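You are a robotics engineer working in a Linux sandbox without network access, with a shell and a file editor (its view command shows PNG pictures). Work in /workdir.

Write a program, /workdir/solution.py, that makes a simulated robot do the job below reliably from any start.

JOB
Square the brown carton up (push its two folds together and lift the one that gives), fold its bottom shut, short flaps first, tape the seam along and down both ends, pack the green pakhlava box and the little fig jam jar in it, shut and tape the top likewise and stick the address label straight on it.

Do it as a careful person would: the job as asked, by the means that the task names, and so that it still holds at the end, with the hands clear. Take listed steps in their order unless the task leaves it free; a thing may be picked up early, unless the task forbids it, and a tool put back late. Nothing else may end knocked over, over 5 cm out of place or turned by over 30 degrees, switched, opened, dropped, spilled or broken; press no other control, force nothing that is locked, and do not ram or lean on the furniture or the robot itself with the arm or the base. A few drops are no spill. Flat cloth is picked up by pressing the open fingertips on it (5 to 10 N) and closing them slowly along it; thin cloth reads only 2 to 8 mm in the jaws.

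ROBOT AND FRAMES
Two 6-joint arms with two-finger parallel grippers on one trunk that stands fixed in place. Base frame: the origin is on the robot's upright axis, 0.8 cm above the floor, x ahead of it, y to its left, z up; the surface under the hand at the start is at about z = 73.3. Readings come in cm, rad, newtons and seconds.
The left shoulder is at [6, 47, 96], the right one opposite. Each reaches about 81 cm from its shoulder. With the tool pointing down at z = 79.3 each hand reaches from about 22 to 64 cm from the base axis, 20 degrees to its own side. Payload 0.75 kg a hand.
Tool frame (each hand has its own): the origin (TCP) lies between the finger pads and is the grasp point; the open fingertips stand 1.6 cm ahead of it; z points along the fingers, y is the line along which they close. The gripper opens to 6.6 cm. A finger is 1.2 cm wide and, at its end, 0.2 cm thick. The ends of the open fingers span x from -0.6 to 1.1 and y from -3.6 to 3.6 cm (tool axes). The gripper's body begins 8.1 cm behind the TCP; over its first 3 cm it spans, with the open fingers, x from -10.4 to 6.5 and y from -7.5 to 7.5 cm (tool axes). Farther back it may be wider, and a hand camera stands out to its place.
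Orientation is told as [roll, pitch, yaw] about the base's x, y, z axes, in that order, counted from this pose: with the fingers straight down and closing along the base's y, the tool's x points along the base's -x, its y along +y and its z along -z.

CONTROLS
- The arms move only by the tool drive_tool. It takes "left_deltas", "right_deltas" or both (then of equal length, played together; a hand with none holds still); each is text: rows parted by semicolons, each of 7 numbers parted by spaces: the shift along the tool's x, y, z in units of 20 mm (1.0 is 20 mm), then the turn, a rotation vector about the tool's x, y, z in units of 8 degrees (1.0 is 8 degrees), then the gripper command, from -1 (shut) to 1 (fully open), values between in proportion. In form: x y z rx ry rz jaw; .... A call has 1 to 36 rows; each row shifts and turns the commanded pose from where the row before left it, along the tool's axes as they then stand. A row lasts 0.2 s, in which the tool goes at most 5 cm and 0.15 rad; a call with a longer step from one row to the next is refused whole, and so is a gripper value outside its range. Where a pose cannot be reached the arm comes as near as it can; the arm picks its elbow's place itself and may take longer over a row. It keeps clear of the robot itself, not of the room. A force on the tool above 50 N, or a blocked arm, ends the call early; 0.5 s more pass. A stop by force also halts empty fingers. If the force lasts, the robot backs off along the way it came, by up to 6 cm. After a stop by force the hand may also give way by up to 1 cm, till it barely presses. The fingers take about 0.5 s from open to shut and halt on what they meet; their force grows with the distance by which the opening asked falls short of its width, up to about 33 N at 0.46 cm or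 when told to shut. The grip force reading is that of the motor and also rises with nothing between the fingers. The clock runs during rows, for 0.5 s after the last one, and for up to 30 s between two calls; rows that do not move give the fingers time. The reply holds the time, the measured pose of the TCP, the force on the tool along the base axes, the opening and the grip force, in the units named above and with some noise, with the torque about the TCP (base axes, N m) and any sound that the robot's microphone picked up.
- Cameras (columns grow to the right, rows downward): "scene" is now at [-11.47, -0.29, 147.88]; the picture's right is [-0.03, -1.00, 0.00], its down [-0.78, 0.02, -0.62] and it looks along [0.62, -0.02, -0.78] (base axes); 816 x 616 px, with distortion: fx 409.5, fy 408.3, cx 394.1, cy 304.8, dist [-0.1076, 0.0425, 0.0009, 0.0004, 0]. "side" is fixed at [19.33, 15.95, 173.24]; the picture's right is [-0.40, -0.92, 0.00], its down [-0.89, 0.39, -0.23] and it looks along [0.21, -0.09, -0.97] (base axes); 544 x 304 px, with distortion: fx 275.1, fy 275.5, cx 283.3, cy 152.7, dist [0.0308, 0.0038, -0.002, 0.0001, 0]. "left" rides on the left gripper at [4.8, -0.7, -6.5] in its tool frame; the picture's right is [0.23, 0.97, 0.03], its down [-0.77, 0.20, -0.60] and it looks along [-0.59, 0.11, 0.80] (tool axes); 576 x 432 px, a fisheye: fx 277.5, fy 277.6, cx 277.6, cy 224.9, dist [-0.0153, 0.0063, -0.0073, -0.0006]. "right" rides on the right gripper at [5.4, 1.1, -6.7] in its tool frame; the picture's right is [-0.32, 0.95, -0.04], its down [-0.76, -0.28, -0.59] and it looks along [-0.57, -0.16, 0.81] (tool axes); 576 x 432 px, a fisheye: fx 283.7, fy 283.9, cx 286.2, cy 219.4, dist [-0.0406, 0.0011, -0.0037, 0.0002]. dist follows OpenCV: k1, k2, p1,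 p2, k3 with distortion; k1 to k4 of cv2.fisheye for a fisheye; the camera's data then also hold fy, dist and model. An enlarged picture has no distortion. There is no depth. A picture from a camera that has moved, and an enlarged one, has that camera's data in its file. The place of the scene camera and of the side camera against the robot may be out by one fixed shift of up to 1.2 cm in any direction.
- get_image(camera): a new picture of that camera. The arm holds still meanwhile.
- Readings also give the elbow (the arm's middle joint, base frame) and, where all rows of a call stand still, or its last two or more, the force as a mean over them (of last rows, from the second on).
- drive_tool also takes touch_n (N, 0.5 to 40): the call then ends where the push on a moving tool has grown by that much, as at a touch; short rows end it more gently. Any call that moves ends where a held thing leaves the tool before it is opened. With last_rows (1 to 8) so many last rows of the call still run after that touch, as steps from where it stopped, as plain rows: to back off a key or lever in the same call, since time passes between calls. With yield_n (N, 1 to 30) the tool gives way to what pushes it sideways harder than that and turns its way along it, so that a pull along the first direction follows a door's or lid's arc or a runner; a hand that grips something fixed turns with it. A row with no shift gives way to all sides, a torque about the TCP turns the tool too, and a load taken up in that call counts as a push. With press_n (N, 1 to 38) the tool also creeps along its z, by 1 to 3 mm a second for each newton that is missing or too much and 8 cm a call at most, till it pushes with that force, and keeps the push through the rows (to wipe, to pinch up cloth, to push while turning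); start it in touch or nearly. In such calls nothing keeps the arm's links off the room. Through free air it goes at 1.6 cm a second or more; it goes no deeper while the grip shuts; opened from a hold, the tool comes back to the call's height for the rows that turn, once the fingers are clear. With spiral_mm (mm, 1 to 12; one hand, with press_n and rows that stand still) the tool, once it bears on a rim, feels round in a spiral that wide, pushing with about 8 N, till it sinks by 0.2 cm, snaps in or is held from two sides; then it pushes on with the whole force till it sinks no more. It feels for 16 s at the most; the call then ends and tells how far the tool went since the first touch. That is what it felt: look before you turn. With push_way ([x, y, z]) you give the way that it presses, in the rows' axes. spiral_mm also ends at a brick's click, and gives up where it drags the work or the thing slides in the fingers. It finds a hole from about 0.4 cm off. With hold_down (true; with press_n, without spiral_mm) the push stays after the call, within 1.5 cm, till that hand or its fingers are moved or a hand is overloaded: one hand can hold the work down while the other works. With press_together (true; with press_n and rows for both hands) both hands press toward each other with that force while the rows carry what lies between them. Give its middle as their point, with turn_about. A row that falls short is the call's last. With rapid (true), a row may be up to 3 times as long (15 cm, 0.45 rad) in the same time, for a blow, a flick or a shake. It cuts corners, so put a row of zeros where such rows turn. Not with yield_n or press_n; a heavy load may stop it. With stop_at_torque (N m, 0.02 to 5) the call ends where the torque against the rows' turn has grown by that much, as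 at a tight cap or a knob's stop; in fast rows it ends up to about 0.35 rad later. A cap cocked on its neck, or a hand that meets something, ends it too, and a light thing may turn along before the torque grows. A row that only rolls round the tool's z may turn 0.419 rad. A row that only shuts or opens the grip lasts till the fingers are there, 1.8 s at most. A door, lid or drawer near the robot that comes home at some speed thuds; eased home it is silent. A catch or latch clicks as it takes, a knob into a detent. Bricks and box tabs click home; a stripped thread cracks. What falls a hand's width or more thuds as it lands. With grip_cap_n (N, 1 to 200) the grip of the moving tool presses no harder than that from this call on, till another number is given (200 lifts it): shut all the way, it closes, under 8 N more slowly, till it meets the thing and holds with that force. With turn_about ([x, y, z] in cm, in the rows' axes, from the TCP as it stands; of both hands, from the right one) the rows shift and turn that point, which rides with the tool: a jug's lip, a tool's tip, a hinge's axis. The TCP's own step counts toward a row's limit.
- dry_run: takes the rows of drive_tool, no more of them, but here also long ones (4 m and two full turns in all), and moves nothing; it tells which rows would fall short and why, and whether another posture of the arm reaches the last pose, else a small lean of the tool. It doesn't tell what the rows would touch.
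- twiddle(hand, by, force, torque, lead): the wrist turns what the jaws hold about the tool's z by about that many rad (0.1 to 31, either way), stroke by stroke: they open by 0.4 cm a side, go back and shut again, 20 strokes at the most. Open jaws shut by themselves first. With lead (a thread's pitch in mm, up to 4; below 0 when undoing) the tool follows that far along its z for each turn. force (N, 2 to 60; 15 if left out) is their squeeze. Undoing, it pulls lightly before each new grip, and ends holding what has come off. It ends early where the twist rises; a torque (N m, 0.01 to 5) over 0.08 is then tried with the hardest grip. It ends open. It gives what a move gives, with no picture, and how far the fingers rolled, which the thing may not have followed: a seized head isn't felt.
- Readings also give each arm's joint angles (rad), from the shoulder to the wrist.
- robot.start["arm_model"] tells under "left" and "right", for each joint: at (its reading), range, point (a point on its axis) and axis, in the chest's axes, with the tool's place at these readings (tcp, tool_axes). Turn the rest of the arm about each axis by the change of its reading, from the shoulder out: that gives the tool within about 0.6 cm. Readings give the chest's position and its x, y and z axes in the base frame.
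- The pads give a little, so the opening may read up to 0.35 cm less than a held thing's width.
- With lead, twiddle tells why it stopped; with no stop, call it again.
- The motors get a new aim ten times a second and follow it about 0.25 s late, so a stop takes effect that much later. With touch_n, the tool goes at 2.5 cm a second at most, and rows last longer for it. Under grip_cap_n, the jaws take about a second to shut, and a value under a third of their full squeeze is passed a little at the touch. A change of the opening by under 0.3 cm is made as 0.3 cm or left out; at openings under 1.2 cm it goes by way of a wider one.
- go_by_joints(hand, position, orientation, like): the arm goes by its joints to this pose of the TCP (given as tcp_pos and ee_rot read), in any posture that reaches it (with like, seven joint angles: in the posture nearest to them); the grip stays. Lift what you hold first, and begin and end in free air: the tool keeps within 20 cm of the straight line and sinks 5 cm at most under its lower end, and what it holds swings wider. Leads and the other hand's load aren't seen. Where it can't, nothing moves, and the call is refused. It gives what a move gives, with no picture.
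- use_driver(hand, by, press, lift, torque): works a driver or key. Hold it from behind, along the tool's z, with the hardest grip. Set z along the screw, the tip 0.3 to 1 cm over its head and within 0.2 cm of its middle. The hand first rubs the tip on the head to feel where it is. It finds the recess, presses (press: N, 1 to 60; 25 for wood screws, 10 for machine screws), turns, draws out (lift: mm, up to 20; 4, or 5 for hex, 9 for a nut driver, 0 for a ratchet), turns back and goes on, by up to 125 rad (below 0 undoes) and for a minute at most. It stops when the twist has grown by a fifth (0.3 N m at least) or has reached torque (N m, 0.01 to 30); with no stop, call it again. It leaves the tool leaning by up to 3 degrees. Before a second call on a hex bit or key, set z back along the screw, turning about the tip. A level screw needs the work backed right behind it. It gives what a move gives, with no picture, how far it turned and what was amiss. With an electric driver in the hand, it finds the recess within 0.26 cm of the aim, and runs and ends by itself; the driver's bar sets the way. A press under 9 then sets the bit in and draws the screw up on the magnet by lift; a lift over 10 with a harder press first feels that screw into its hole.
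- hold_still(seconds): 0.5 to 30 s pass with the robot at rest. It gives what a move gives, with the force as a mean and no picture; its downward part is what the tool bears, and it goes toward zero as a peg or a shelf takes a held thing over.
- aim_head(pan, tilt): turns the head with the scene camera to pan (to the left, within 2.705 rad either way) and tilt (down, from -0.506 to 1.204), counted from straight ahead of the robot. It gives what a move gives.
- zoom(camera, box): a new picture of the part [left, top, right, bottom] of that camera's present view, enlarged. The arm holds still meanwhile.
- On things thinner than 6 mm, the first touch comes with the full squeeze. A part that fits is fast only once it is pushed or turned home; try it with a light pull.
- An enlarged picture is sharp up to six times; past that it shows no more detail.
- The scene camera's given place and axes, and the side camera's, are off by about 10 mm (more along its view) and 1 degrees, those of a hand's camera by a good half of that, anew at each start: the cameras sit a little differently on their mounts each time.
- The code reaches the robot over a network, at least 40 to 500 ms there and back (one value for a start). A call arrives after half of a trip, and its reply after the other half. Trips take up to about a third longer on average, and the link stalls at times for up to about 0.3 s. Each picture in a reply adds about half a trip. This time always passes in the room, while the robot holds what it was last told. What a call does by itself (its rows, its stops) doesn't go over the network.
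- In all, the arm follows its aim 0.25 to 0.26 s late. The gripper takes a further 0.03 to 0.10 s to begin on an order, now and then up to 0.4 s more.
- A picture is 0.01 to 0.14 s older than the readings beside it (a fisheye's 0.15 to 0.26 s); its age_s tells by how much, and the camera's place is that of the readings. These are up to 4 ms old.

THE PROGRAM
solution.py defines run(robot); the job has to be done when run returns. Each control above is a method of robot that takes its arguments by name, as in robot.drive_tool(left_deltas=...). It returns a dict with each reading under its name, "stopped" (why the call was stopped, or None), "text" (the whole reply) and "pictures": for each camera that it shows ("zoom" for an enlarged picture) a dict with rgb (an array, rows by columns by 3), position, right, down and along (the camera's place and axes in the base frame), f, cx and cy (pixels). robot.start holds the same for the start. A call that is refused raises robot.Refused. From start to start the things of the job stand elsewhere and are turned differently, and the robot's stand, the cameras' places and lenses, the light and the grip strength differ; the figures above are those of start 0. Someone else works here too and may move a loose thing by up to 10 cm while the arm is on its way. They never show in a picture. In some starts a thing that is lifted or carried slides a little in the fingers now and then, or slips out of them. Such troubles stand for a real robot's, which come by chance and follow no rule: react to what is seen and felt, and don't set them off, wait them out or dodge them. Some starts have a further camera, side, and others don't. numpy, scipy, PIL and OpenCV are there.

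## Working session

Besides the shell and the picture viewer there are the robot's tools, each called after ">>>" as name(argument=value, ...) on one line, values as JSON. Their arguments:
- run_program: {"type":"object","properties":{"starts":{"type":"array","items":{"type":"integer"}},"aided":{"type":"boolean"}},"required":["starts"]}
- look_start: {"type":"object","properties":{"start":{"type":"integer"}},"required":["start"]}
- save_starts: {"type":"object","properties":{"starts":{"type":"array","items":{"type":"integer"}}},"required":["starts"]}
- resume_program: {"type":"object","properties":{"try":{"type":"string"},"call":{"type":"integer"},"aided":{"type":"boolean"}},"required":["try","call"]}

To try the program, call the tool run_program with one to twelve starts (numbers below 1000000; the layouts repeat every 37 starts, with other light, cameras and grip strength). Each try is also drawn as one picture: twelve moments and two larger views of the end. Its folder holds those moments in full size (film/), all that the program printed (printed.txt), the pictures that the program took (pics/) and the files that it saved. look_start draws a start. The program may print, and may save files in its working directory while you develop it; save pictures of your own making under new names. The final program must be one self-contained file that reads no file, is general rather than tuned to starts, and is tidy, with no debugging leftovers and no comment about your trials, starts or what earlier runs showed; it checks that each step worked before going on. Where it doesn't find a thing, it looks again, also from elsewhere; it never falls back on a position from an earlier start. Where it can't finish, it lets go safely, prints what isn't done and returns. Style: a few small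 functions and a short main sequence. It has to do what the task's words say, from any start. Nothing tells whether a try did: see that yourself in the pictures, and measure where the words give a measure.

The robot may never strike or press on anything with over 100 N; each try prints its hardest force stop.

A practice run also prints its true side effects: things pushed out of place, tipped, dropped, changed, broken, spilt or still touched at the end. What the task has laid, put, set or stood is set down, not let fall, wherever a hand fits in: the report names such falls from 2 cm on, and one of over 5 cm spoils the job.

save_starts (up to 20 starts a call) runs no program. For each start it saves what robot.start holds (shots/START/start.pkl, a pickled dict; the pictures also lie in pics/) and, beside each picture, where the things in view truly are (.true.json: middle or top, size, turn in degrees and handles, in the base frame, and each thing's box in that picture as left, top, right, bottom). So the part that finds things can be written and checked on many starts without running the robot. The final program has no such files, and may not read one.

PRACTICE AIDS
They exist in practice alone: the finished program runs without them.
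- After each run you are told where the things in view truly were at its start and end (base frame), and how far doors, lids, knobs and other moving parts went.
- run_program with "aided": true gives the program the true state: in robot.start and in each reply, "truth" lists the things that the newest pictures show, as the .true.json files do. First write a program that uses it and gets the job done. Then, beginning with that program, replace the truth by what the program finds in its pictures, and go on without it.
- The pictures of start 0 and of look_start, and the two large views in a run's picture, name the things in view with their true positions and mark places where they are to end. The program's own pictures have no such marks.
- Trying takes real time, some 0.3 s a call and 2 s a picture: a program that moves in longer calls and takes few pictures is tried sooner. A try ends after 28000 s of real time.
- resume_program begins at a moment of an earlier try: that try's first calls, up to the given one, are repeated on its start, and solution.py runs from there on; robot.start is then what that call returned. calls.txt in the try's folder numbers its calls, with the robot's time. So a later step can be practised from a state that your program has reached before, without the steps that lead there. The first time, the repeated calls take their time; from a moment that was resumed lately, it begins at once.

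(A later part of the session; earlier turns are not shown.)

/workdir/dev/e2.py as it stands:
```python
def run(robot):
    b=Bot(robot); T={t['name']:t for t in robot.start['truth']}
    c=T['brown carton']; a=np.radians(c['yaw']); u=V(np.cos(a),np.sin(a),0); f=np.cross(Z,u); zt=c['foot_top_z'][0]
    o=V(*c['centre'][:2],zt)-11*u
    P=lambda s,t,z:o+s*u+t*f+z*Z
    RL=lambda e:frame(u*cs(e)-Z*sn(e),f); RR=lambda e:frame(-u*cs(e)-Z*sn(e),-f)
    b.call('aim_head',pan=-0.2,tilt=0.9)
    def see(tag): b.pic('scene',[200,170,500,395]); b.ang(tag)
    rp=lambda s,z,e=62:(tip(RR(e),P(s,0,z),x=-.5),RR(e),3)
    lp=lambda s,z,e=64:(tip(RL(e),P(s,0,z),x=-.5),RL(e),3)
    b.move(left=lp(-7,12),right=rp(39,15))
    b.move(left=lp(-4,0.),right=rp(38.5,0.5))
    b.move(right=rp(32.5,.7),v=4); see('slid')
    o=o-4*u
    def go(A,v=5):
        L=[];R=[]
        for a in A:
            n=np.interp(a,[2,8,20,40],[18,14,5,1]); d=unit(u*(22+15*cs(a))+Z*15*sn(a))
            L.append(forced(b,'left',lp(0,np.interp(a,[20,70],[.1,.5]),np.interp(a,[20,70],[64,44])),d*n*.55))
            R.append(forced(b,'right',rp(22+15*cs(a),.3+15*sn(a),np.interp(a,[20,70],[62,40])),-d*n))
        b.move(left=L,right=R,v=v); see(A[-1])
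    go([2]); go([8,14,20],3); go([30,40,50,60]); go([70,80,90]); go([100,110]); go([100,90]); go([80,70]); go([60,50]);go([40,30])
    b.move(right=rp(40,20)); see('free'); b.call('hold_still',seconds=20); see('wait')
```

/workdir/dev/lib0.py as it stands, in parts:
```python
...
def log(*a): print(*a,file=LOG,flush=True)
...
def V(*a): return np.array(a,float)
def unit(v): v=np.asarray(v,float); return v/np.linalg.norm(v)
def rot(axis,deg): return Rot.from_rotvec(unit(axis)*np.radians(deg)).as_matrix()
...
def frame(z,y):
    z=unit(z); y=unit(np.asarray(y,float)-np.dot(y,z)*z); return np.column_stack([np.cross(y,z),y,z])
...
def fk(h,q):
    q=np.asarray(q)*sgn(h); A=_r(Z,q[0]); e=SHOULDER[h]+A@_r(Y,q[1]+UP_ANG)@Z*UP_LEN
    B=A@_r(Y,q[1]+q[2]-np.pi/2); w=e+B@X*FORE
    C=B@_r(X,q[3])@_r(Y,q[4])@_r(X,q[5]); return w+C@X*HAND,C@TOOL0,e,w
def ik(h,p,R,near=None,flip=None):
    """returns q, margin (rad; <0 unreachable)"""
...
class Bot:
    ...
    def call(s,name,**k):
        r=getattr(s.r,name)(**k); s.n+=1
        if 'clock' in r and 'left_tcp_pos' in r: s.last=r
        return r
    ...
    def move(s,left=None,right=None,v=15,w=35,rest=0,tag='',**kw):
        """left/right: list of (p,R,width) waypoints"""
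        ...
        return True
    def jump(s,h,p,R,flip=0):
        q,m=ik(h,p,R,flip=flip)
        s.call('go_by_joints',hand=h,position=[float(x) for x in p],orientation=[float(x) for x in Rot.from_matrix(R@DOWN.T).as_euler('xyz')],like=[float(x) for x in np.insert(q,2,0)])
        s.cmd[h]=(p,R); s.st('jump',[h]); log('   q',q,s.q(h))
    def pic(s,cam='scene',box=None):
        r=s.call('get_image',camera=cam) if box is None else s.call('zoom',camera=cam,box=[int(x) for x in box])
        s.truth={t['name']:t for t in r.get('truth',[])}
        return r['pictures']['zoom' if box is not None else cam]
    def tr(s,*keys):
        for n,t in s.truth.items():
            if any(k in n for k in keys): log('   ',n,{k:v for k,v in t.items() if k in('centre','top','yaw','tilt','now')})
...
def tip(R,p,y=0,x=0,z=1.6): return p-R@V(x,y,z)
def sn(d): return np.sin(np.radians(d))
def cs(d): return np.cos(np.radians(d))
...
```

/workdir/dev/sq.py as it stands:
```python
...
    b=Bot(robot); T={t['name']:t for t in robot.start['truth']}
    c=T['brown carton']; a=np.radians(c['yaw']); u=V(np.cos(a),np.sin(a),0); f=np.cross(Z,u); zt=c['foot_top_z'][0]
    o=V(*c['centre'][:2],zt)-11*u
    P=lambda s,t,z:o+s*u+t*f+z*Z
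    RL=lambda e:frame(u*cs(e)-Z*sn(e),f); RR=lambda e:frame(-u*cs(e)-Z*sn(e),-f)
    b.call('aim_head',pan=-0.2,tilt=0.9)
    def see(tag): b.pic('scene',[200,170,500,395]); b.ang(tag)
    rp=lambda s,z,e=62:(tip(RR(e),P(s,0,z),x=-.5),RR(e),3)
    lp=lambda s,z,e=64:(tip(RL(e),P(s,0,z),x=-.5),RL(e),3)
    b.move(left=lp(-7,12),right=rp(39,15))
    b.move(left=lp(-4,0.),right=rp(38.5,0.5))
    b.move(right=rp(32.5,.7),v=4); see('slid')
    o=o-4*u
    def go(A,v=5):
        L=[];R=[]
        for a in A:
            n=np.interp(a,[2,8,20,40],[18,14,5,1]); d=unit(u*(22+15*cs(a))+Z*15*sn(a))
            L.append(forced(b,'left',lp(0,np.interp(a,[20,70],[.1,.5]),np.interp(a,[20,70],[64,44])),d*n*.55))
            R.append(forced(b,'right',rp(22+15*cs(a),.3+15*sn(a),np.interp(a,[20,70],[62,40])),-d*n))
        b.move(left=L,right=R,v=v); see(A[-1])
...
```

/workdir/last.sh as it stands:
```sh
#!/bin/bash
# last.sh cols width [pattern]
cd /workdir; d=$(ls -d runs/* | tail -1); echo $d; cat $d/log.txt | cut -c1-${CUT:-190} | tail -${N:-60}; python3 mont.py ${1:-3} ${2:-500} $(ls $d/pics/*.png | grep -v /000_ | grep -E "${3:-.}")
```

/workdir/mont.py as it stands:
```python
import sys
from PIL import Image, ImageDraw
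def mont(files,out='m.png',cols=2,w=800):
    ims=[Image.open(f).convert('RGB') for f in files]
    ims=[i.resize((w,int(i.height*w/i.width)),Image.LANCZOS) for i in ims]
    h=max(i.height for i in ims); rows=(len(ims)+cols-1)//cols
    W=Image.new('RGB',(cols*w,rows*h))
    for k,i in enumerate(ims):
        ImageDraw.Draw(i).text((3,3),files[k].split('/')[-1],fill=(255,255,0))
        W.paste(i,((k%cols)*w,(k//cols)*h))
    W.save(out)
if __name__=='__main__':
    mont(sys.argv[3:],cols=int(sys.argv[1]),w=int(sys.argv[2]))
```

View /workdir/m.png

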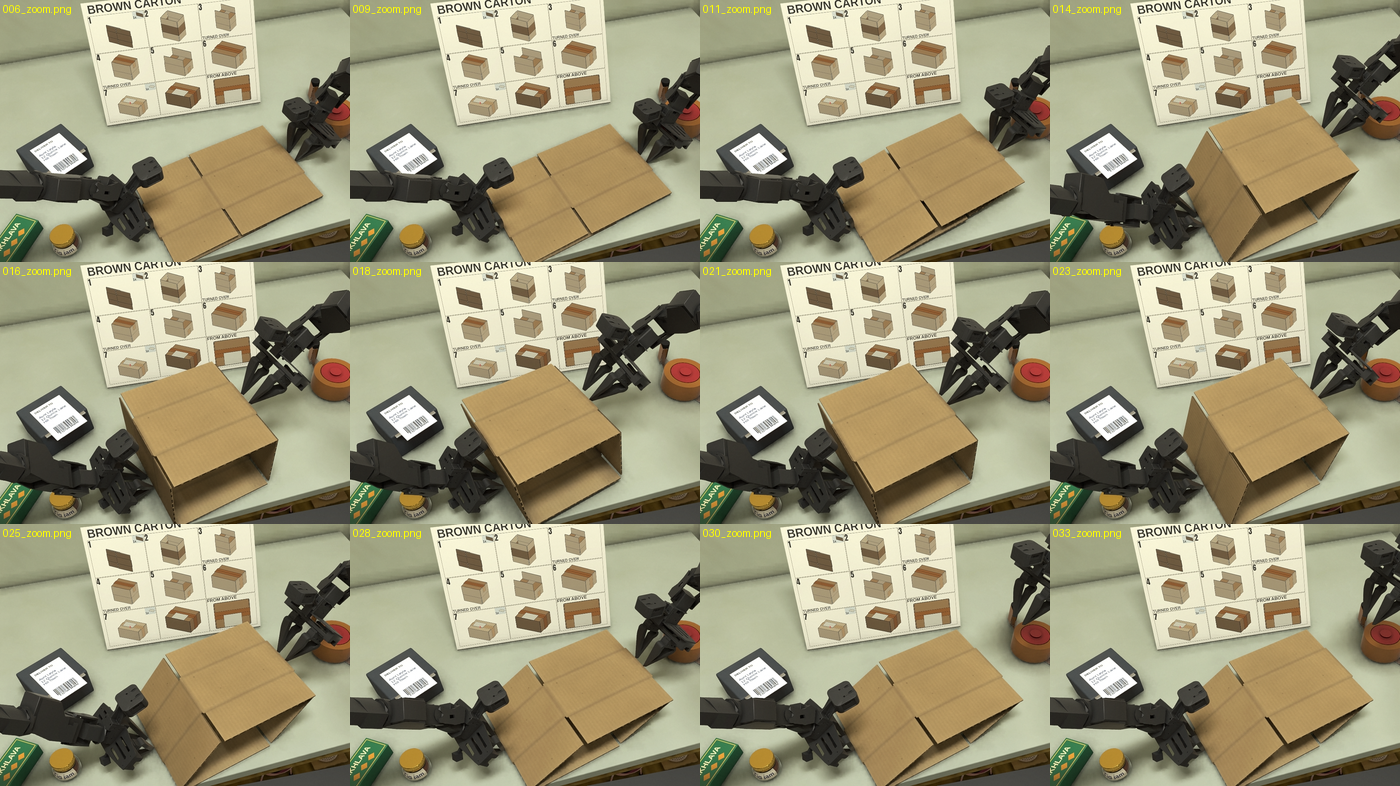

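```bash
cd /workdir
python3 - <<'EOF'
s=open('/workdir/dev/e2.py').read()
s=s[:s.index("    go([2]);")]
s=s.replace("def run(robot):\n    b=Bot(robot);","def square(robot):\n    b=Bot(robot);")
s+='''    go([2]); go([8,14,20],3); go([30,40,50,60,70,80,92])
    b.move(right=rp(25,18,40),left=lp(-1,1,44),v=5); see('let go')
    b.move(right=rp(35,25,40),left=lp(-7,22,44)); b.call('hold_still',seconds=10); see('wait')
    return b,see
def cframe(b):
    c=b.truth['brown carton']; a=np.radians(c['yaw']); u=V(np.cos(a),np.sin(a),0); f=np.cross(Z,u); o=V(*c['centre'])-.2*Z
    return (lambda s,t,z:o+s*u+t*f+z*Z),u,f
'''
open('/workdir/dev/sq.py','w').write(s)
open('/workdir/dev/e3.py','w').write('''
def run(robot):
    b,see=square(robot)
    P,u,f=cframe(b)
    # right short flap, pushed by the closed fingertip
    def fp(a,r=5.5):
        R=frame(-Z*sn(25)+cs(25)*(-u*cs(45)+f*sn(45)),-f-u)
        return tip(R,P(11.2-r*sn(a)+.4*cs(a),-4.65-r*cs(a)-.4*sn(a),5)),R,0
    p,R,_=fp(0); b.move(right=[(p+8*u+10*Z,R,0),(p+5*u,R,0)])
    for A in ([0,20,45],[20,0],[30,60,90],[60,30,0],[30,60,90,110,130],[100,60,20]):
        b.move(right=[fp(a) for a in A],v=6); see(A)
''')
EOF
cat dev/lib0.py dev/sq.py dev/e3.py > solution.py
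```

```text
(no output)
```

>>> run_program(starts=[3], aided=true)

```text
start 3: the program crashed; ended at 33 s after 16 calls; force stops 0; side effects: none; picture: runs/012_start3/film.png
truly, at the start (base frame, cm): brown carton middle [39.1, -11.7, 74.3], turned -72.0 degrees; green pakhlava box middle [34.1, 31.5, 75.9], turned -30.0 degrees; brown carton inside top [34.8, -13.1, 82.0], turned -72.0 degrees; little fig jam jar middle [32.5, 20.8, 76.7], turned -97.0 degrees; address label middle [51.8, 21.5, 81.7], turned -56.0 degrees; brown carton left bottom flap middle [29.9, -10.9, 75.0], turned to 0.0 degrees (shut 90.0, open 0.0); brown carton left wall middle [38.0, -8.4, 75.0], turned to 2.0 degrees (shut 90.0, open 0.0); brown carton front bottom flap middle [30.6, -14.4, 74.3], turned to 0.0 degrees (shut 90.0, open 0.0); brown carton left top flap middle [46.1, -5.8, 75.0], turned to 0.0 degrees (shut 90.0, open 0.0); brown carton front top flap middle [47.5, -9.0, 74.3], turned to 0.0 degrees (shut 90.0, open 0.0); brown carton back bottom flap middle [35.2, -28.7, 75.2], turned to 0.0 degrees (shut 90.0, open 0.0); brown carton back wall middle [43.6, -26.0, 75.2], turned to 178.0 degrees (shut 90.0, open 0.0); label feeder middle [54.0, 22.9, 77.9], turned -56.0 degrees; brown carton back top flap middle [52.1, -23.3, 75.2], turned to 0.0 degrees (shut 90.0, open 0.0)
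truly, at the end (base frame, cm): brown carton middle [37.9, -7.5, 74.3], turned -74.0 degrees; green pakhlava box middle [34.1, 31.5, 75.9], turned -30.0 degrees; brown carton inside top [33.6, -8.7, 82.0], turned -74.0 degrees; little fig jam jar middle [32.5, 20.8, 76.7], turned -97.0 degrees; address label middle [51.8, 21.5, 81.7], turned -56.0 degrees; brown carton back wall middle [41.3, -19.4, 83.0], turned to 146.4 degrees (shut 90.0, open 0.0); brown carton left wall middle [36.5, -2.8, 78.8], turned to 33.6 degrees (shut 90.0, open 0.0); brown carton right wall middle [42.7, -24.1, 78.5], turned to 33.6 degrees (shut 90.0, open 0.0); brown carton back top flap middle [49.9, -17.0, 83.0], turned to 0.0 degrees (shut 90.0, open 0.0); brown carton back bottom flap middle [32.8, -21.9, 83.0], turned to 0.0 degrees (shut 90.0, open 0.0); brown carton left bottom flap middle [28.4, -5.1, 78.8], turned to 0.0 degrees (shut 90.0, open 0.0); brown carton right top flap middle [50.9, -21.8, 78.5], turned to -0.0 degrees (shut 90.0, open 0.0); brown carton left top flap middle [44.7, -0.4, 78.8], turned to 0.0 degrees (shut 90.0, open 0.0); brown carton right bottom flap middle [34.5, -26.5, 78.5], turned to -0.0 degrees (shut 90.0, open 0.0); red tape gun middle [52.1, -49.1, 77.1], turned 32.0 degrees; brown carton front bottom flap middle [29.4, -9.9, 74.4], turned to 0.4 degrees (shut 90.0, open 0.0)
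truly, parts that move: brown carton left bottom flap turns from 90 (shut) to 0 (open) degrees: 0 at the start, 0 to 0 on the way, 0 at the end; brown carton left wall turns from 90 (shut) to 0 (open) degrees: 2 at the start, 2 to 93.1 on the way, 33.6 at the end; brown carton front bottom flap turns from 90 (shut) to 0 (open) degrees: 0 at the start, 0 to 0.4 on the way, 0.4 at the end; brown carton left top flap turns from 90 (shut) to 0 (open) degrees: 0 at the start, 0 to 0 on the way, 0 at the end; brown carton front top flap turns from 90 (shut) to 0 (open) degrees: 0 at the start, 0 to 1 on the way, 1 at the end; brown carton back bottom flap turns from 90 (shut) to 0 (open) degrees: 0 at the start, 0 to 0 on the way, 0 at the end; brown carton back wall turns from 90 (shut) to 0 (open) degrees: 178 at the start, 86.9 to 178 on the way, 146.4 at the end; brown carton back top flap turns from 90 (shut) to 0 (open) degrees: 0 at the start, 0 to 0 on the way, 0 at the end
Traceback (most recent call last):
  File "solution.py", line 159, in run
    p,R,_=fp(0); b.move(right=[(p+8*u+10*Z,R,0),(p+5*u,R,0)])
                 ~~~~~~^^^^^^^^^^^^^^^^^^^^^^^^^^^^^^^^^^^^^^
  File "solution.py", line 73, in move
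    if m<0: log('UNREACHABLE',tag,h,i,p,q2,m); raise SystemError('reach')
                                               ^^^^^^^^^^^^^^^^^^^^^^^^^^
SystemError: reach
```

```bash
cd /workdir; N=22 CUT=150 ./last.sh 4 350
```

```text
runs/012_start3
2  l p 33.3,6.3,88.1 e 0.1,-0.2,0.6 F 1,-1,4 w 2.93
2  r p 47.8,-39.1,90.4 e -0.4,0.3,0.0 F -8,-1,0 w 2.93
3  l p 34.1,3.9,76.1 e 0.0,0.3,0.7 F -10,15,14 w 2.91
3  r p 48.3,-38.4,76.6 e 0.3,0.6,0.7 F -2,1,9 w 2.91
4  r p 46.2,-33.2,75.8 e 0.1,0.1,-0.2 F 8,0,1 w 2.93
  5 TRUTH slid 37.9,-7.4,74.5 -73.0 1 wb=178 wl=2
6  l p 34.2,3.9,76.1 e 0.0,1.7,-0.6 F -14,26,17 w 2.87
6  r p 45.6,-33.2,75.9 e 2.0,-4.1,-0.5 F 8,-17,-3 w 2.93
  7 TRUTH 2 38.2,-7.2,74.4 -72.0 0 wb=177 wl=2
8  l p 34.3,3.8,76.1 e 0.2,0.6,0.2 F -8,13,11 w 2.91
8  r p 45.9,-32.9,80.0 e 0.6,-1.4,-0.8 F 10,-5,-5 w 2.93
  9 TRUTH 20 38.3,-7.4,75.1 -72.0 3 wb=170 wl=9
10  l p 34.4,3.9,76.1 e 0.4,0.1,0.6 F -5,8,9 w 2.93
10  r p 41.8,-19.3,90.2 e 0.4,-0.1,0.2 F 6,1,4 w 2.93
  11 TRUTH 92 38.5,-7.5,74.7 -72.0 2 tf=0 wb=86 wl=93 wr=93
12  l p 33.9,4.4,76.1 e 0.2,-0.6,0.2 F 5,-7,-3 w 2.94
12  r p 42.5,-22.7,91.9 e -0.1,-0.0,-1.0 F 0,0,-5 w 2.93
  13 TRUTH let go 37.9,-7.3,74.6 -74.0 1 bf=0 tf=1 wb=128 wl=51
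14  l p 31.5,10.5,95.9 e -0.3,-0.1,-1.1 F 1,-2,-5 w 2.93
14  r p 45.6,-32.0,99.0 e -0.1,0.2,-0.8 F -1,2,-4 w 2.93
  16 TRUTH wait 37.9,-7.5,74.3 -74.0 0 bf=0 tf=1 wb=146 wl=33
UNREACHABLE  right 9 [ 32.43 -28.96  84.78] [ 0.12  0.29  2.73  2.15  1.07 -3.04] -0.07529418760078466
```

View /workdir/m.png

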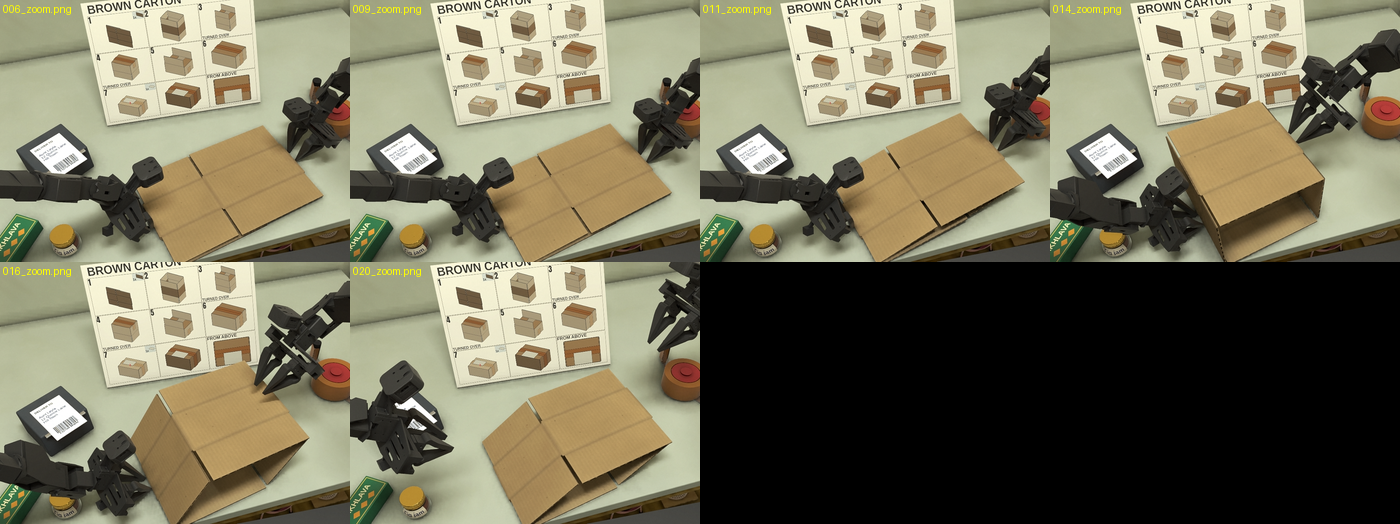

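```bash
cd /workdir
cat >> dev/lib0.py <<'EOF'
def camR(c): return np.array([c['right'],c['down'],c['along']],float)
def project(c,P):
    q=(np.asarray(P,float)-c['position'])@camR(c).T; x,y=q[...,0]/q[...,2],q[...,1]/q[...,2]; r2=x*x+y*y; d=c.get('dist')
    if c.get('model')=='fisheye':
        r=np.hypot(q[...,0],q[...,1])+1e-9; t=np.arctan2(r,q[...,2]); k=t*(1+d[0]*t**2+d[1]*t**4+d[2]*t**6+d[3]*t**8)/r; x,y=q[...,0]*k,q[...,1]*k
    elif d is not None:
        k=1+d[0]*r2+d[1]*r2**2+d[4]*r2**3; x,y=x*k+2*d[2]*x*y+d[3]*(r2+2*x*x),y*k+d[2]*(r2+2*y*y)+2*d[3]*x*y
    return np.stack([c['f']*x+c['cx'],c.get('fy',c['f'])*y+c['cy']],-1)
def rectify(c,o,ex,ey,w,h,res):
    i,j=np.meshgrid(np.arange(int(w*res)),np.arange(int(h*res)))
    uv=project(c,o+(i/res-w/2)[...,None]*ex+(j/res-h/2)[...,None]*ey).astype(np.float32)
    return cv2.remap(np.ascontiguousarray(c['rgb']),uv[...,0],uv[...,1],cv2.INTER_LINEAR)
def loadpic(f):
    import json
    c=json.load(open(f[:-4]+'.json')); c['rgb']=cv2.imread(f)[...,::-1].copy()
    for k in('position','right','down','along'): c[k]=V(*c[k])
    return c
def grid(im,w,h,res,step=2):
    im=im.copy()
    for a in np.arange(-(w//2//step)*step,w/2,step):
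        x=int((a+w/2)*res); im[::4,x]=(0,255,255); cv2.putText(im,'%g'%a,(x+1,10),0,.35,(0,0,255))
    for a in np.arange(-(h//2//step)*step,h/2,step):
        y=int((a+h/2)*res); im[y,::4]=(0,255,255); cv2.putText(im,'%g'%-a,(0,y-1),0,.35,(0,0,255))
    return im
def save(f,im): cv2.imwrite(f,np.ascontiguousarray(im[...,::-1]))
EOF
cd /tmp; cat > g.py <<'EOF'
import sys;sys.path.insert(0,'/workdir/dev')
from lib0 import *
c=loadpic('/workdir/runs/002_start0/pics/008_zoom.png')
ex=rot(Z,11)@X; ey=-rot(Z,11)@Y
a=grid(rectify(c,V(48.4,-41.6,78.5),ex,ey,38,20,25),38,20,25)
c=loadpic('/workdir/runs/004_start0/pics/014_right.png')
b=grid(rectify(c,V(48.4,-41.6,78.5),ex,ey,38,20,25),38,20,25)
save('/workdir/m.png',np.vstack([a,b]))
EOF
python3 g.py
```

```text
(no output)
```

View /workdir/m.png

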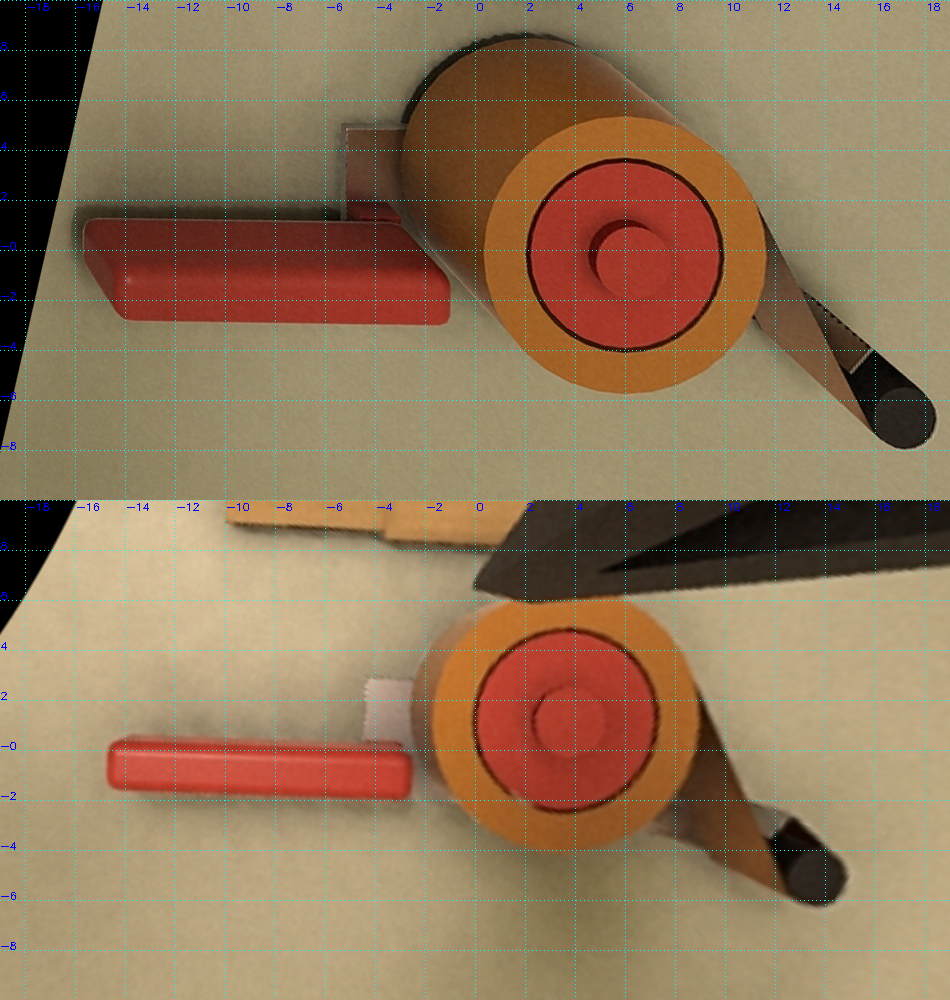

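```bash
cd /workdir; cat > dev/e4.py <<'EOF'
def zoomat(b,P,half,cam='scene'):
    c=b.scene; u,v=project(c,P); r=half*c['f']/np.dot(P-c['position'],c['along'])
    return b.pic(cam,[max(u-r,0),max(v-r*.75,0),min(u+r,815),min(v+r*.75,615)])
def run(robot):
    b=Bot(robot); T={t['name']:t for t in robot.start['truth']}; b.scene=robot.start['pictures']['scene']
    g=T['red tape gun']; G=rot(Z,g['yaw']); o=V(*g['centre'])
    gp=V(-4.8,-1.75,0); GR=frame(-Z,Y)
    def at(pt,where,Gn): return where+Gn@(gp-pt),Gn@GR
    p,R=at(V(0,0,0),o,G)
    b.move(right=[(p+25*Z,R,5),(p+8*Z,R,5)],left=(V(30,35,105),)); b.pic('right')
    b.move(right=(p-.4*Z,R,5),v=6); b.move(right=(None,None,0),rest=4); zoomat(b,p,14)
    b.move(right=(p+15*Z,),v=8); zoomat(b,o+15*Z,18); b.tr('gun'); b.pic('right')
    ro=V(14.15,-5.05,0); w=V(35,-15,110)
    b.move(right=at(ro,w,rot(Z,90))); zoomat(b,w,8); b.tr('gun')
    b.move(right=at(ro,w,rot(Z,150))); zoomat(b,w,8); b.tr('gun')
    d=unit(b.scene['position']-w); 
    w=V(30,-15,105)
    b.move(right=at(ro,w,rot(np.cross(Z,d),42)@rot(Z,110))); zoomat(b,w,8); zoomat(b,w-8*Y,20); b.tr('gun'); b.pic('right')
EOF
cat dev/lib0.py dev/e4.py > solution.py
```

```text
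(no output)
```

>>> run_program(starts=[0], aided=true)

```text
start 0: the program ran to its end; ended at 26 s after 16 calls; force stops 0; side effects: pc gun is still touched; picture: runs/013_start0/film.png
truly, at the start (base frame, cm): brown carton middle [44.0, -7.0, 73.4], turned -80.0 degrees; green pakhlava box middle [37.1, 32.1, 75.0], turned 0.0 degrees; brown carton inside top [39.6, -7.8, 81.1], turned -80.0 degrees; little fig jam jar middle [39.6, 20.7, 75.6], turned -108.0 degrees; address label middle [54.5, 27.6, 80.8], turned -91.0 degrees; label feeder middle [57.1, 27.6, 77.0], turned -91.0 degrees; brown carton left bottom flap middle [35.0, -5.0, 74.1], turned to 0.0 degrees (shut 90.0, open 0.0); brown carton front bottom flap middle [35.2, -8.6, 73.4], turned to 0.0 degrees (shut 90.0, open 0.0); brown carton left wall middle [43.4, -3.6, 74.1], turned to 2.0 degrees (shut 90.0, open 0.0); brown carton back bottom flap middle [37.8, -23.3, 74.3], turned to 0.0 degrees (shut 90.0, open 0.0); brown carton back wall middle [46.6, -21.8, 74.3], turned to 178.0 degrees (shut 90.0, open 0.0); brown carton left top flap middle [51.8, -2.1, 74.1], turned to 0.0 degrees (shut 90.0, open 0.0); brown carton front top flap middle [52.7, -5.5, 73.4], turned to 0.0 degrees (shut 90.0, open 0.0); brown carton back top flap middle [55.3, -20.3, 74.3], turned to 0.0 degrees (shut 90.0, open 0.0); red tape gun middle [48.4, -41.6, 76.1], turned 11.0 degrees
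truly, at the end (base frame, cm): brown carton middle [44.0, -7.0, 73.4], turned -80.0 degrees; green pakhlava box middle [37.1, 32.1, 75.0], turned 0.0 degrees; brown carton inside top [39.6, -7.8, 81.1], turned -80.0 degrees; little fig jam jar middle [39.6, 20.7, 75.6], turned -108.0 degrees; address label middle [54.5, 27.6, 80.8], turned -91.0 degrees; red tape gun middle [29.4, -29.7, 107.7], turned 99.0 degrees; brown carton back bottom flap middle [37.8, -23.3, 74.3], turned to 0.0 degrees (shut 90.0, open 0.0); brown carton right bottom flap middle [38.8, -26.7, 73.7], turned to -0.0 degrees (shut 90.0, open 0.0); label feeder middle [57.1, 27.6, 77.0], turned -91.0 degrees; brown carton back wall middle [46.6, -21.8, 74.3], turned to 178.0 degrees (shut 90.0, open 0.0); brown carton front bottom flap middle [35.2, -8.6, 73.4], turned to 0.0 degrees (shut 90.0, open 0.0)
truly, parts that move: brown carton left bottom flap turns from 90 (shut) to 0 (open) degrees: 0 at the start, 0 to 0 on the way, 0 at the end; brown carton front bottom flap turns from 90 (shut) to 0 (open) degrees: 0 at the start, 0 to 0 on the way, 0 at the end; brown carton left wall turns from 90 (shut) to 0 (open) degrees: 2 at the start, 2 to 2 on the way, 2 at the end; brown carton back bottom flap turns from 90 (shut) to 0 (open) degrees: 0 at the start, 0 to 0 on the way, 0 at the end; brown carton back wall turns from 90 (shut) to 0 (open) degrees: 178 at the start, 178 to 178 on the way, 178 at the end; brown carton left top flap turns from 90 (shut) to 0 (open) degrees: 0 at the start, 0 to 0 on the way, 0 at the end; brown carton front top flap turns from 90 (shut) to 0 (open) degrees: 0 at the start, 0 to 0 on the way, 0 at the end; brown carton back top flap turns from 90 (shut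) to 0 (open) degrees: 0 at the start, 0 to 0 on the way, 0 at the end
```

```bash
cd /workdir; N=22 CUT=150 ./last.sh 3 560
```

```text
runs/013_start0
1  l p 30.2,34.9,104.9 e 0.2,-0.1,-0.1 F 6,-3,2 w 6.6
1  r p 44.2,-44.0,84.4 e 0.2,0.3,0.3 F 2,-1,4 w 5.12
3  r p 44.1,-43.8,76.1 e 0.1,0.4,0.4 F 1,0,3 w 5.12
4  r p 44.1,-43.8,76.0 e 0.1,0.4,0.4 F 1,-2,6 w 2.23
6  r p 43.5,-44.0,89.6 e -0.5,0.2,-1.5 F 2,0,-10 w 2.17
    red tape gun {'centre': [47.7, -41.3, 89.1], 'yaw': 12.0, 'tilt': 9}
9  r p 31.5,-34.3,109.2 e -0.2,-0.3,-0.8 F 2,0,-9 w 2.17
    red tape gun {'centre': [29.9, -29.8, 108.7], 'yaw': 90.0, 'tilt': 8}
11  r p 49.8,-27.3,109.8 e 0.0,0.0,-0.2 F -14,-5,-12 w 2.17
    red tape gun {'centre': [44.9, -26.5, 109.4], 'yaw': 150.0, 'tilt': 7}
13  r p 31.1,-33.0,110.5 e -0.1,0.2,-0.4 F 5,5,-1 w 2.17
    red tape gun {'centre': [29.4, -29.7, 107.7], 'yaw': 99.0, 'tilt': 49}
```

View /workdir/m.png

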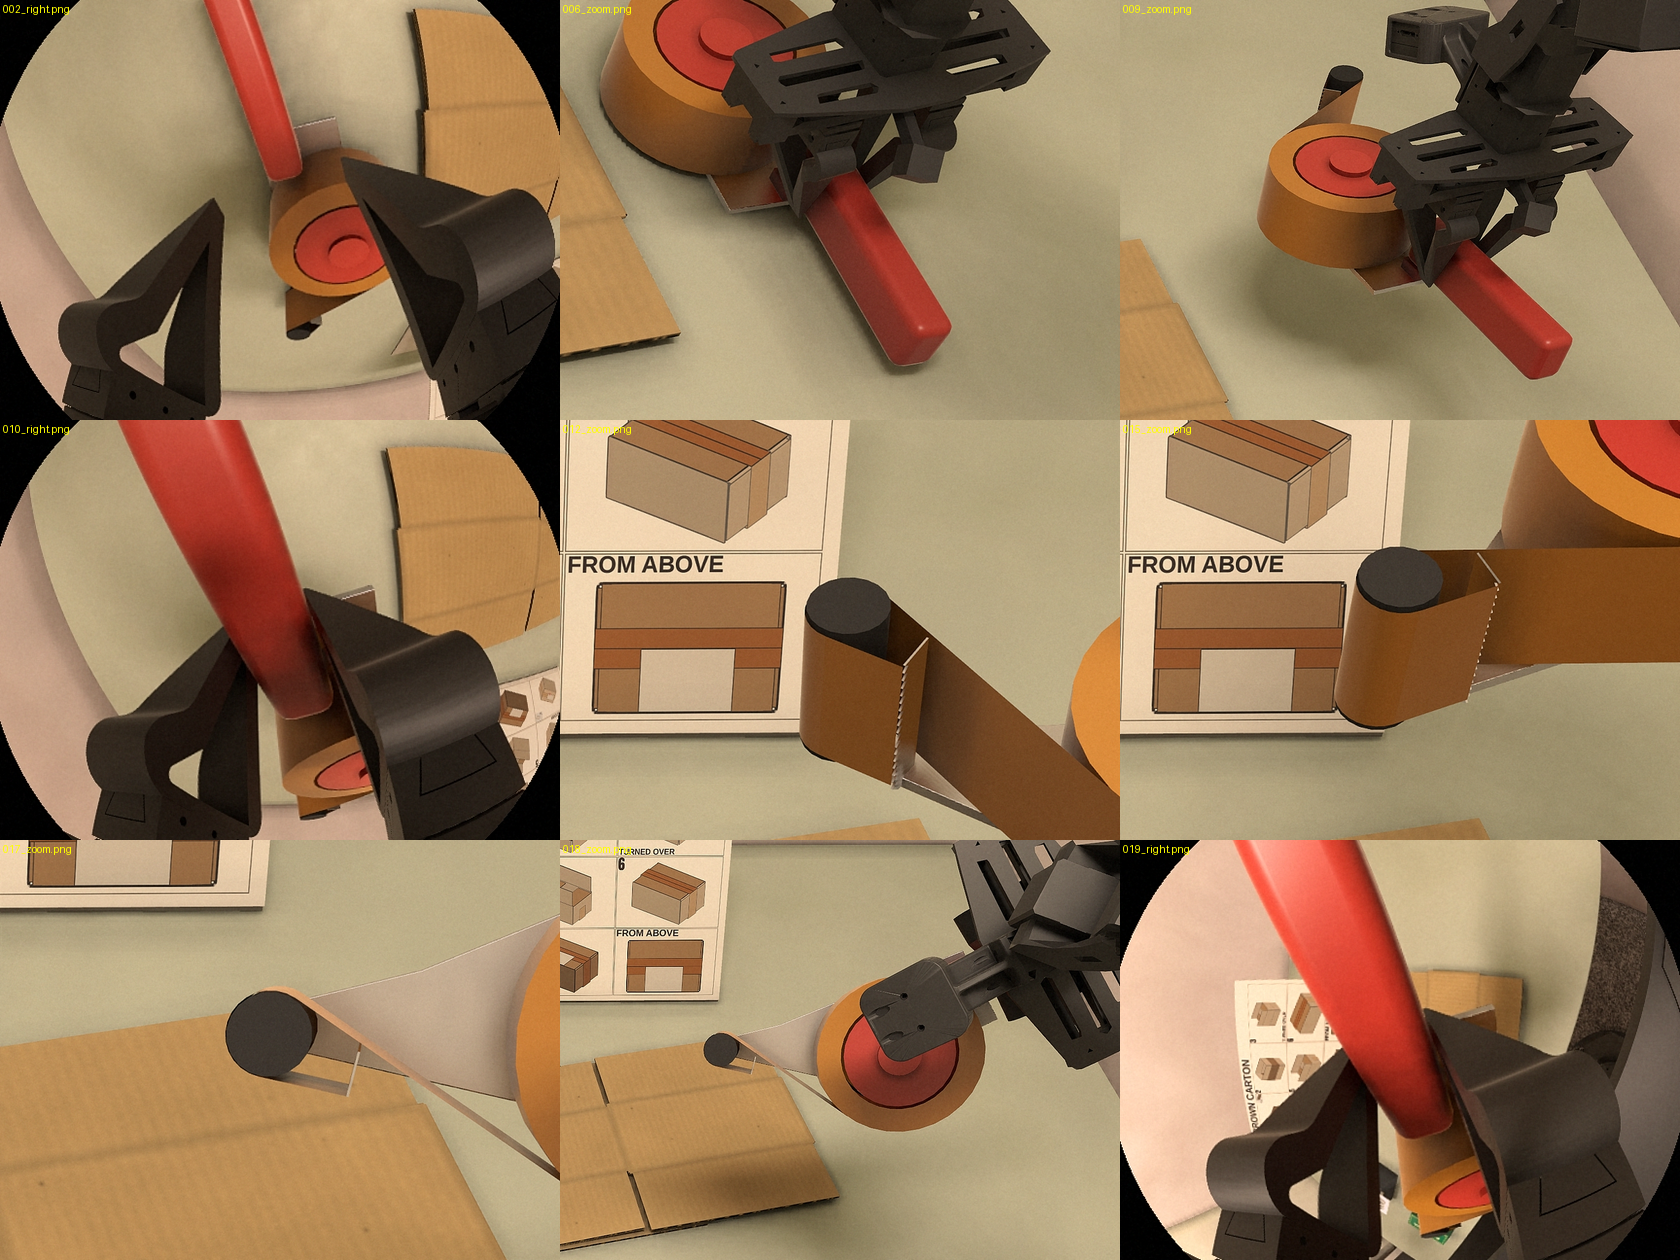

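```bash
cd /workdir
python3 - <<'EOF'
s=open('/workdir/dev/e4.py').read()
open('/workdir/dev/lib0.py','a').write(s[:s.index('def run')])
open('/workdir/dev/e4.py','w').write(s[s.index('def run'):])
s=open('/workdir/dev/sq.py').read()
a=s.index("    b.move(right=rp(25,18,40)"); e=s.index("    return b,see")
s=s[:a]+"    b.rp,b.lp,b.go=rp,lp,go\n"+s[e:]
open('/workdir/dev/sq.py','w').write(s)
open('/workdir/dev/e3.py','w').write('''
def run(robot):
    b,see=square(robot)
    b.move(left=[b.lp(-2,1.5,44),b.lp(-8,15,44)],v=8); see('left off')
    P,u,f=cframe(b)
    def fp(a,r=4.5):
        R=frame(-Z*sn(20)+cs(20)*(u*cs(40)+f*sn(40)),f*cs(40)-u*sn(40))
        return tip(R,P(-11.2+r*sn(a)-.3*cs(a),-4.65-r*cs(a)-.3*sn(a),9)),R,0
    p,R,_=fp(0); b.move(left=[(p-6*u+5*Z,R,0),(p-4*u,R,0)])
    for A in ([0,20,45],[20,0],[30,60,90],[60,30,0],[30,60,90,110,130],[100,60,20]):
        b.move(left=[fp(a) for a in A],v=6); see(A)
    b.call('hold_still',seconds=30); see('wait')
    b.move(right=b.rp(27,20,40)); b.call('hold_still',seconds=5); see('let go')
''')
EOF
cat dev/lib0.py dev/sq.py dev/e3.py > solution.py
```

```text
(no output)
```

>>> run_program(starts=[3], aided=true)

```text
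start 3: the program crashed; ended at 22 s after 13 calls; force stops 0; side effects: pc carton right is still touched; picture: runs/014_start3/film.png
truly, at the start (base frame, cm): brown carton middle [39.1, -11.7, 74.3], turned -72.0 degrees; green pakhlava box middle [34.1, 31.5, 75.9], turned -30.0 degrees; brown carton inside top [34.8, -13.1, 82.0], turned -72.0 degrees; little fig jam jar middle [32.5, 20.8, 76.7], turned -97.0 degrees; address label middle [51.8, 21.5, 81.7], turned -56.0 degrees; brown carton left bottom flap middle [29.9, -10.9, 75.0], turned to 0.0 degrees (shut 90.0, open 0.0); brown carton left wall middle [38.0, -8.4, 75.0], turned to 2.0 degrees (shut 90.0, open 0.0); brown carton front bottom flap middle [30.6, -14.4, 74.3], turned to 0.0 degrees (shut 90.0, open 0.0); brown carton left top flap middle [46.1, -5.8, 75.0], turned to 0.0 degrees (shut 90.0, open 0.0); brown carton front top flap middle [47.5, -9.0, 74.3], turned to 0.0 degrees (shut 90.0, open 0.0); brown carton back bottom flap middle [35.2, -28.7, 75.2], turned to 0.0 degrees (shut 90.0, open 0.0); brown carton back wall middle [43.6, -26.0, 75.2], turned to 178.0 degrees (shut 90.0, open 0.0); label feeder middle [54.0, 22.9, 77.9], turned -56.0 degrees; brown carton back top flap middle [52.1, -23.3, 75.2], turned to 0.0 degrees (shut 90.0, open 0.0)
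truly, at the end (base frame, cm): brown carton middle [38.5, -7.5, 74.3], turned -72.0 degrees; green pakhlava box middle [34.1, 31.5, 75.9], turned -30.0 degrees; brown carton inside top [34.2, -8.8, 82.0], turned -72.0 degrees; little fig jam jar middle [32.5, 20.8, 76.7], turned -97.0 degrees; address label middle [51.8, 21.5, 81.7], turned -56.0 degrees; brown carton right wall middle [41.9, -18.0, 82.0], turned to 91.1 degrees (shut 90.0, open 0.0); brown carton left wall middle [35.0, 3.3, 82.0], turned to 91.1 degrees (shut 90.0, open 0.0); brown carton right bottom flap middle [33.8, -20.6, 82.0], turned to -0.0 degrees (shut 90.0, open 0.0); brown carton right top flap middle [49.9, -15.4, 82.0], turned to -0.0 degrees (shut 90.0, open 0.0); brown carton back wall middle [38.4, -7.2, 89.7], turned to 88.9 degrees (shut 90.0, open 0.0); brown carton left bottom flap middle [26.9, 0.7, 82.0], turned to 0.0 degrees (shut 90.0, open 0.0); brown carton left top flap middle [43.1, 5.9, 82.0], turned to 0.0 degrees (shut 90.0, open 0.0); brown carton back bottom flap middle [29.9, -9.9, 89.7], turned to 0.0 degrees (shut 90.0, open 0.0); brown carton back top flap middle [46.8, -4.4, 89.7], turned to 0.0 degrees (shut 90.0, open 0.0); brown carton front bottom flap middle [30.0, -10.2, 74.3], turned to -0.0 degrees (shut 90.0, open 0.0); brown carton front top flap middle [46.9, -4.7, 74.4], turned to 0.5 degrees (shut 90.0, open 0.0)
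truly, parts that move: brown carton left bottom flap turns from 90 (shut) to 0 (open) degrees: 0 at the start, 0 to 0 on the way, 0 at the end; brown carton left wall turns from 90 (shut) to 0 (open) degrees: 2 at the start, 2 to 92.9 on the way, 91.1 at the end; brown carton front bottom flap turns from 90 (shut) to 0 (open) degrees: 0 at the start, 0 to 0 on the way, -0 at the end; brown carton left top flap turns from 90 (shut) to 0 (open) degrees: 0 at the start, 0 to 0 on the way, 0 at the end; brown carton front top flap turns from 90 (shut) to 0 (open) degrees: 0 at the start, 0 to 0.6 on the way, 0.5 at the end; brown carton back bottom flap turns from 90 (shut) to 0 (open) degrees: 0 at the start, 0 to 0 on the way, 0 at the end; brown carton back wall turns from 90 (shut) to 0 (open) degrees: 178 at the start, 87.1 to 178 on the way, 88.9 at the end; brown carton back top flap turns from 90 (shut) to 0 (open) degrees: 0 at the start, 0 to 0 on the way, 0 at the end
Traceback (most recent call last):
  File "solution.py", line 186, in run
    p,R,_=fp(0); b.move(left=[(p-6*u+5*Z,R,0),(p-4*u,R,0)])
                 ~~~~~~^^^^^^^^^^^^^^^^^^^^^^^^^^^^^^^^^^^^
  File "solution.py", line 73, in move
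    if m<0: log('UNREACHABLE',tag,h,i,p,q2,m); raise SystemError('reach')
                                               ^^^^^^^^^^^^^^^^^^^^^^^^^^
SystemError: reach
```

```bash
cd /workdir; N=19 CUT=150 ./last.sh 4 330 '/0(1[5-9]|[2-9])'
```

```text
runs/014_start3
2  l p 33.3,6.3,88.1 e 0.1,-0.2,0.6 F 1,-1,4 w 2.93
2  r p 47.8,-39.1,90.4 e -0.4,0.3,0.0 F -8,-1,0 w 2.93
3  l p 34.1,3.9,76.1 e 0.0,0.3,0.7 F -10,15,14 w 2.91
3  r p 48.3,-38.4,76.6 e 0.3,0.6,0.7 F -2,1,9 w 2.91
4  r p 46.2,-33.2,75.8 e 0.1,0.1,-0.2 F 8,0,1 w 2.93
  5 TRUTH slid 37.9,-7.4,74.5 -73.0 1 wb=178 wl=2
6  l p 34.2,3.9,76.1 e 0.0,1.7,-0.6 F -16,30,16 w 2.87
6  r p 45.7,-33.2,75.9 e 2.1,-4.1,-0.5 F 9,-17,-3 w 2.93
  7 TRUTH 2 38.2,-7.2,74.4 -72.0 0 wb=177 wl=2
8  l p 34.4,3.8,76.1 e 0.2,0.6,0.2 F -6,12,9 w 2.91
8  r p 45.9,-33.0,80.0 e 0.6,-1.4,-0.8 F 11,-5,-5 w 2.93
  9 TRUTH 20 38.3,-7.4,75.1 -72.0 3 tf=0 wb=170 wl=9
10  l p 34.4,4.0,76.1 e 0.4,0.1,0.6 F -5,9,10 w 2.93
10  r p 41.9,-19.3,90.2 e 0.4,-0.1,0.1 F 6,-2,3 w 2.93
  11 TRUTH 92 38.5,-7.5,74.7 -72.0 2 tf=0 wb=87 wl=92 wr=92
12  l p 31.6,11.3,89.6 e 0.1,-0.3,-0.3 F 6,-6,-3 w 2.93
  13 TRUTH left off 38.5,-7.5,74.3 -72.0 0 tf=0 wb=88 wl=91 wr=91
fast joint  left 0 [ 0.81  0.13  2.24  1.48  0.32 -1.8 ] [ 0.89  0.1   2.32  2.14  0.23 -2.34]
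UNREACHABLE  left 1 [29.13 10.32 89.58] [ 0.99  0.1   2.38  3.01  0.26 -3.08] -0.1163267068007734
```

View /workdir/m.png

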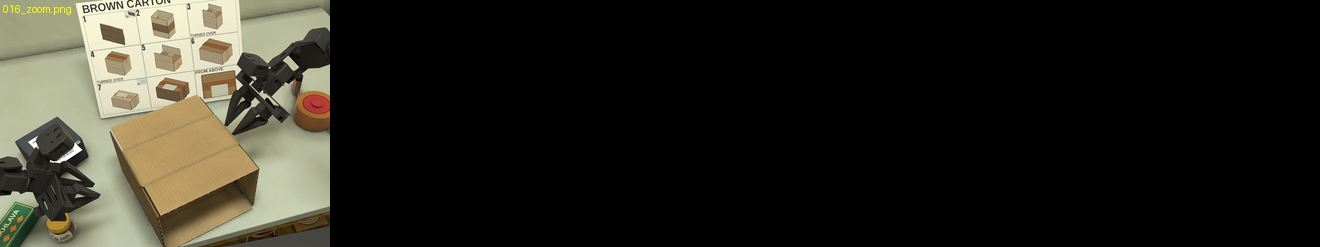

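```bash
cd /workdir
python3 - <<'EOF'
s=open('/workdir/dev/lib0.py').read()
s=s.replace("    def jump(s","""    def jpath(s,h,p,R,w=None,flip=None):
        q0=ik(h,*s.cmd[h],s.q(h))[0]
        S=[ik(h,p,R,flip=k) for k in((0,1) if flip is None else (flip,))]
        q1=min(S,key=lambda a:np.abs(a[0]-q0).sum()+100*(a[1]<0))[0]
        n=int(np.abs((q1-q0)*V(1.5,1.5,1.5,1,1,1)).max()/.08)+1
        return [(*fk(h,q0+(q1-q0)*i/n)[:2],w) for i in range(1,n+1)]
    def jump(s""")
open('/workdir/dev/lib0.py','w').write(s)
s=open('/workdir/dev/e3.py').read()
s=s.replace("b.move(left=[(p-6*u+5*Z,R,0),(p-4*u,R,0)])","b.move(left=b.jpath('left',p-8*u+8*Z,R,0,1)+[(p-4*u,R,0)],v=24,w=40); log(b.q('left'))")
open('/workdir/dev/e3.py','w').write(s)
EOF
cat dev/lib0.py dev/sq.py dev/e3.py > solution.py
```

```text
(no output)
```

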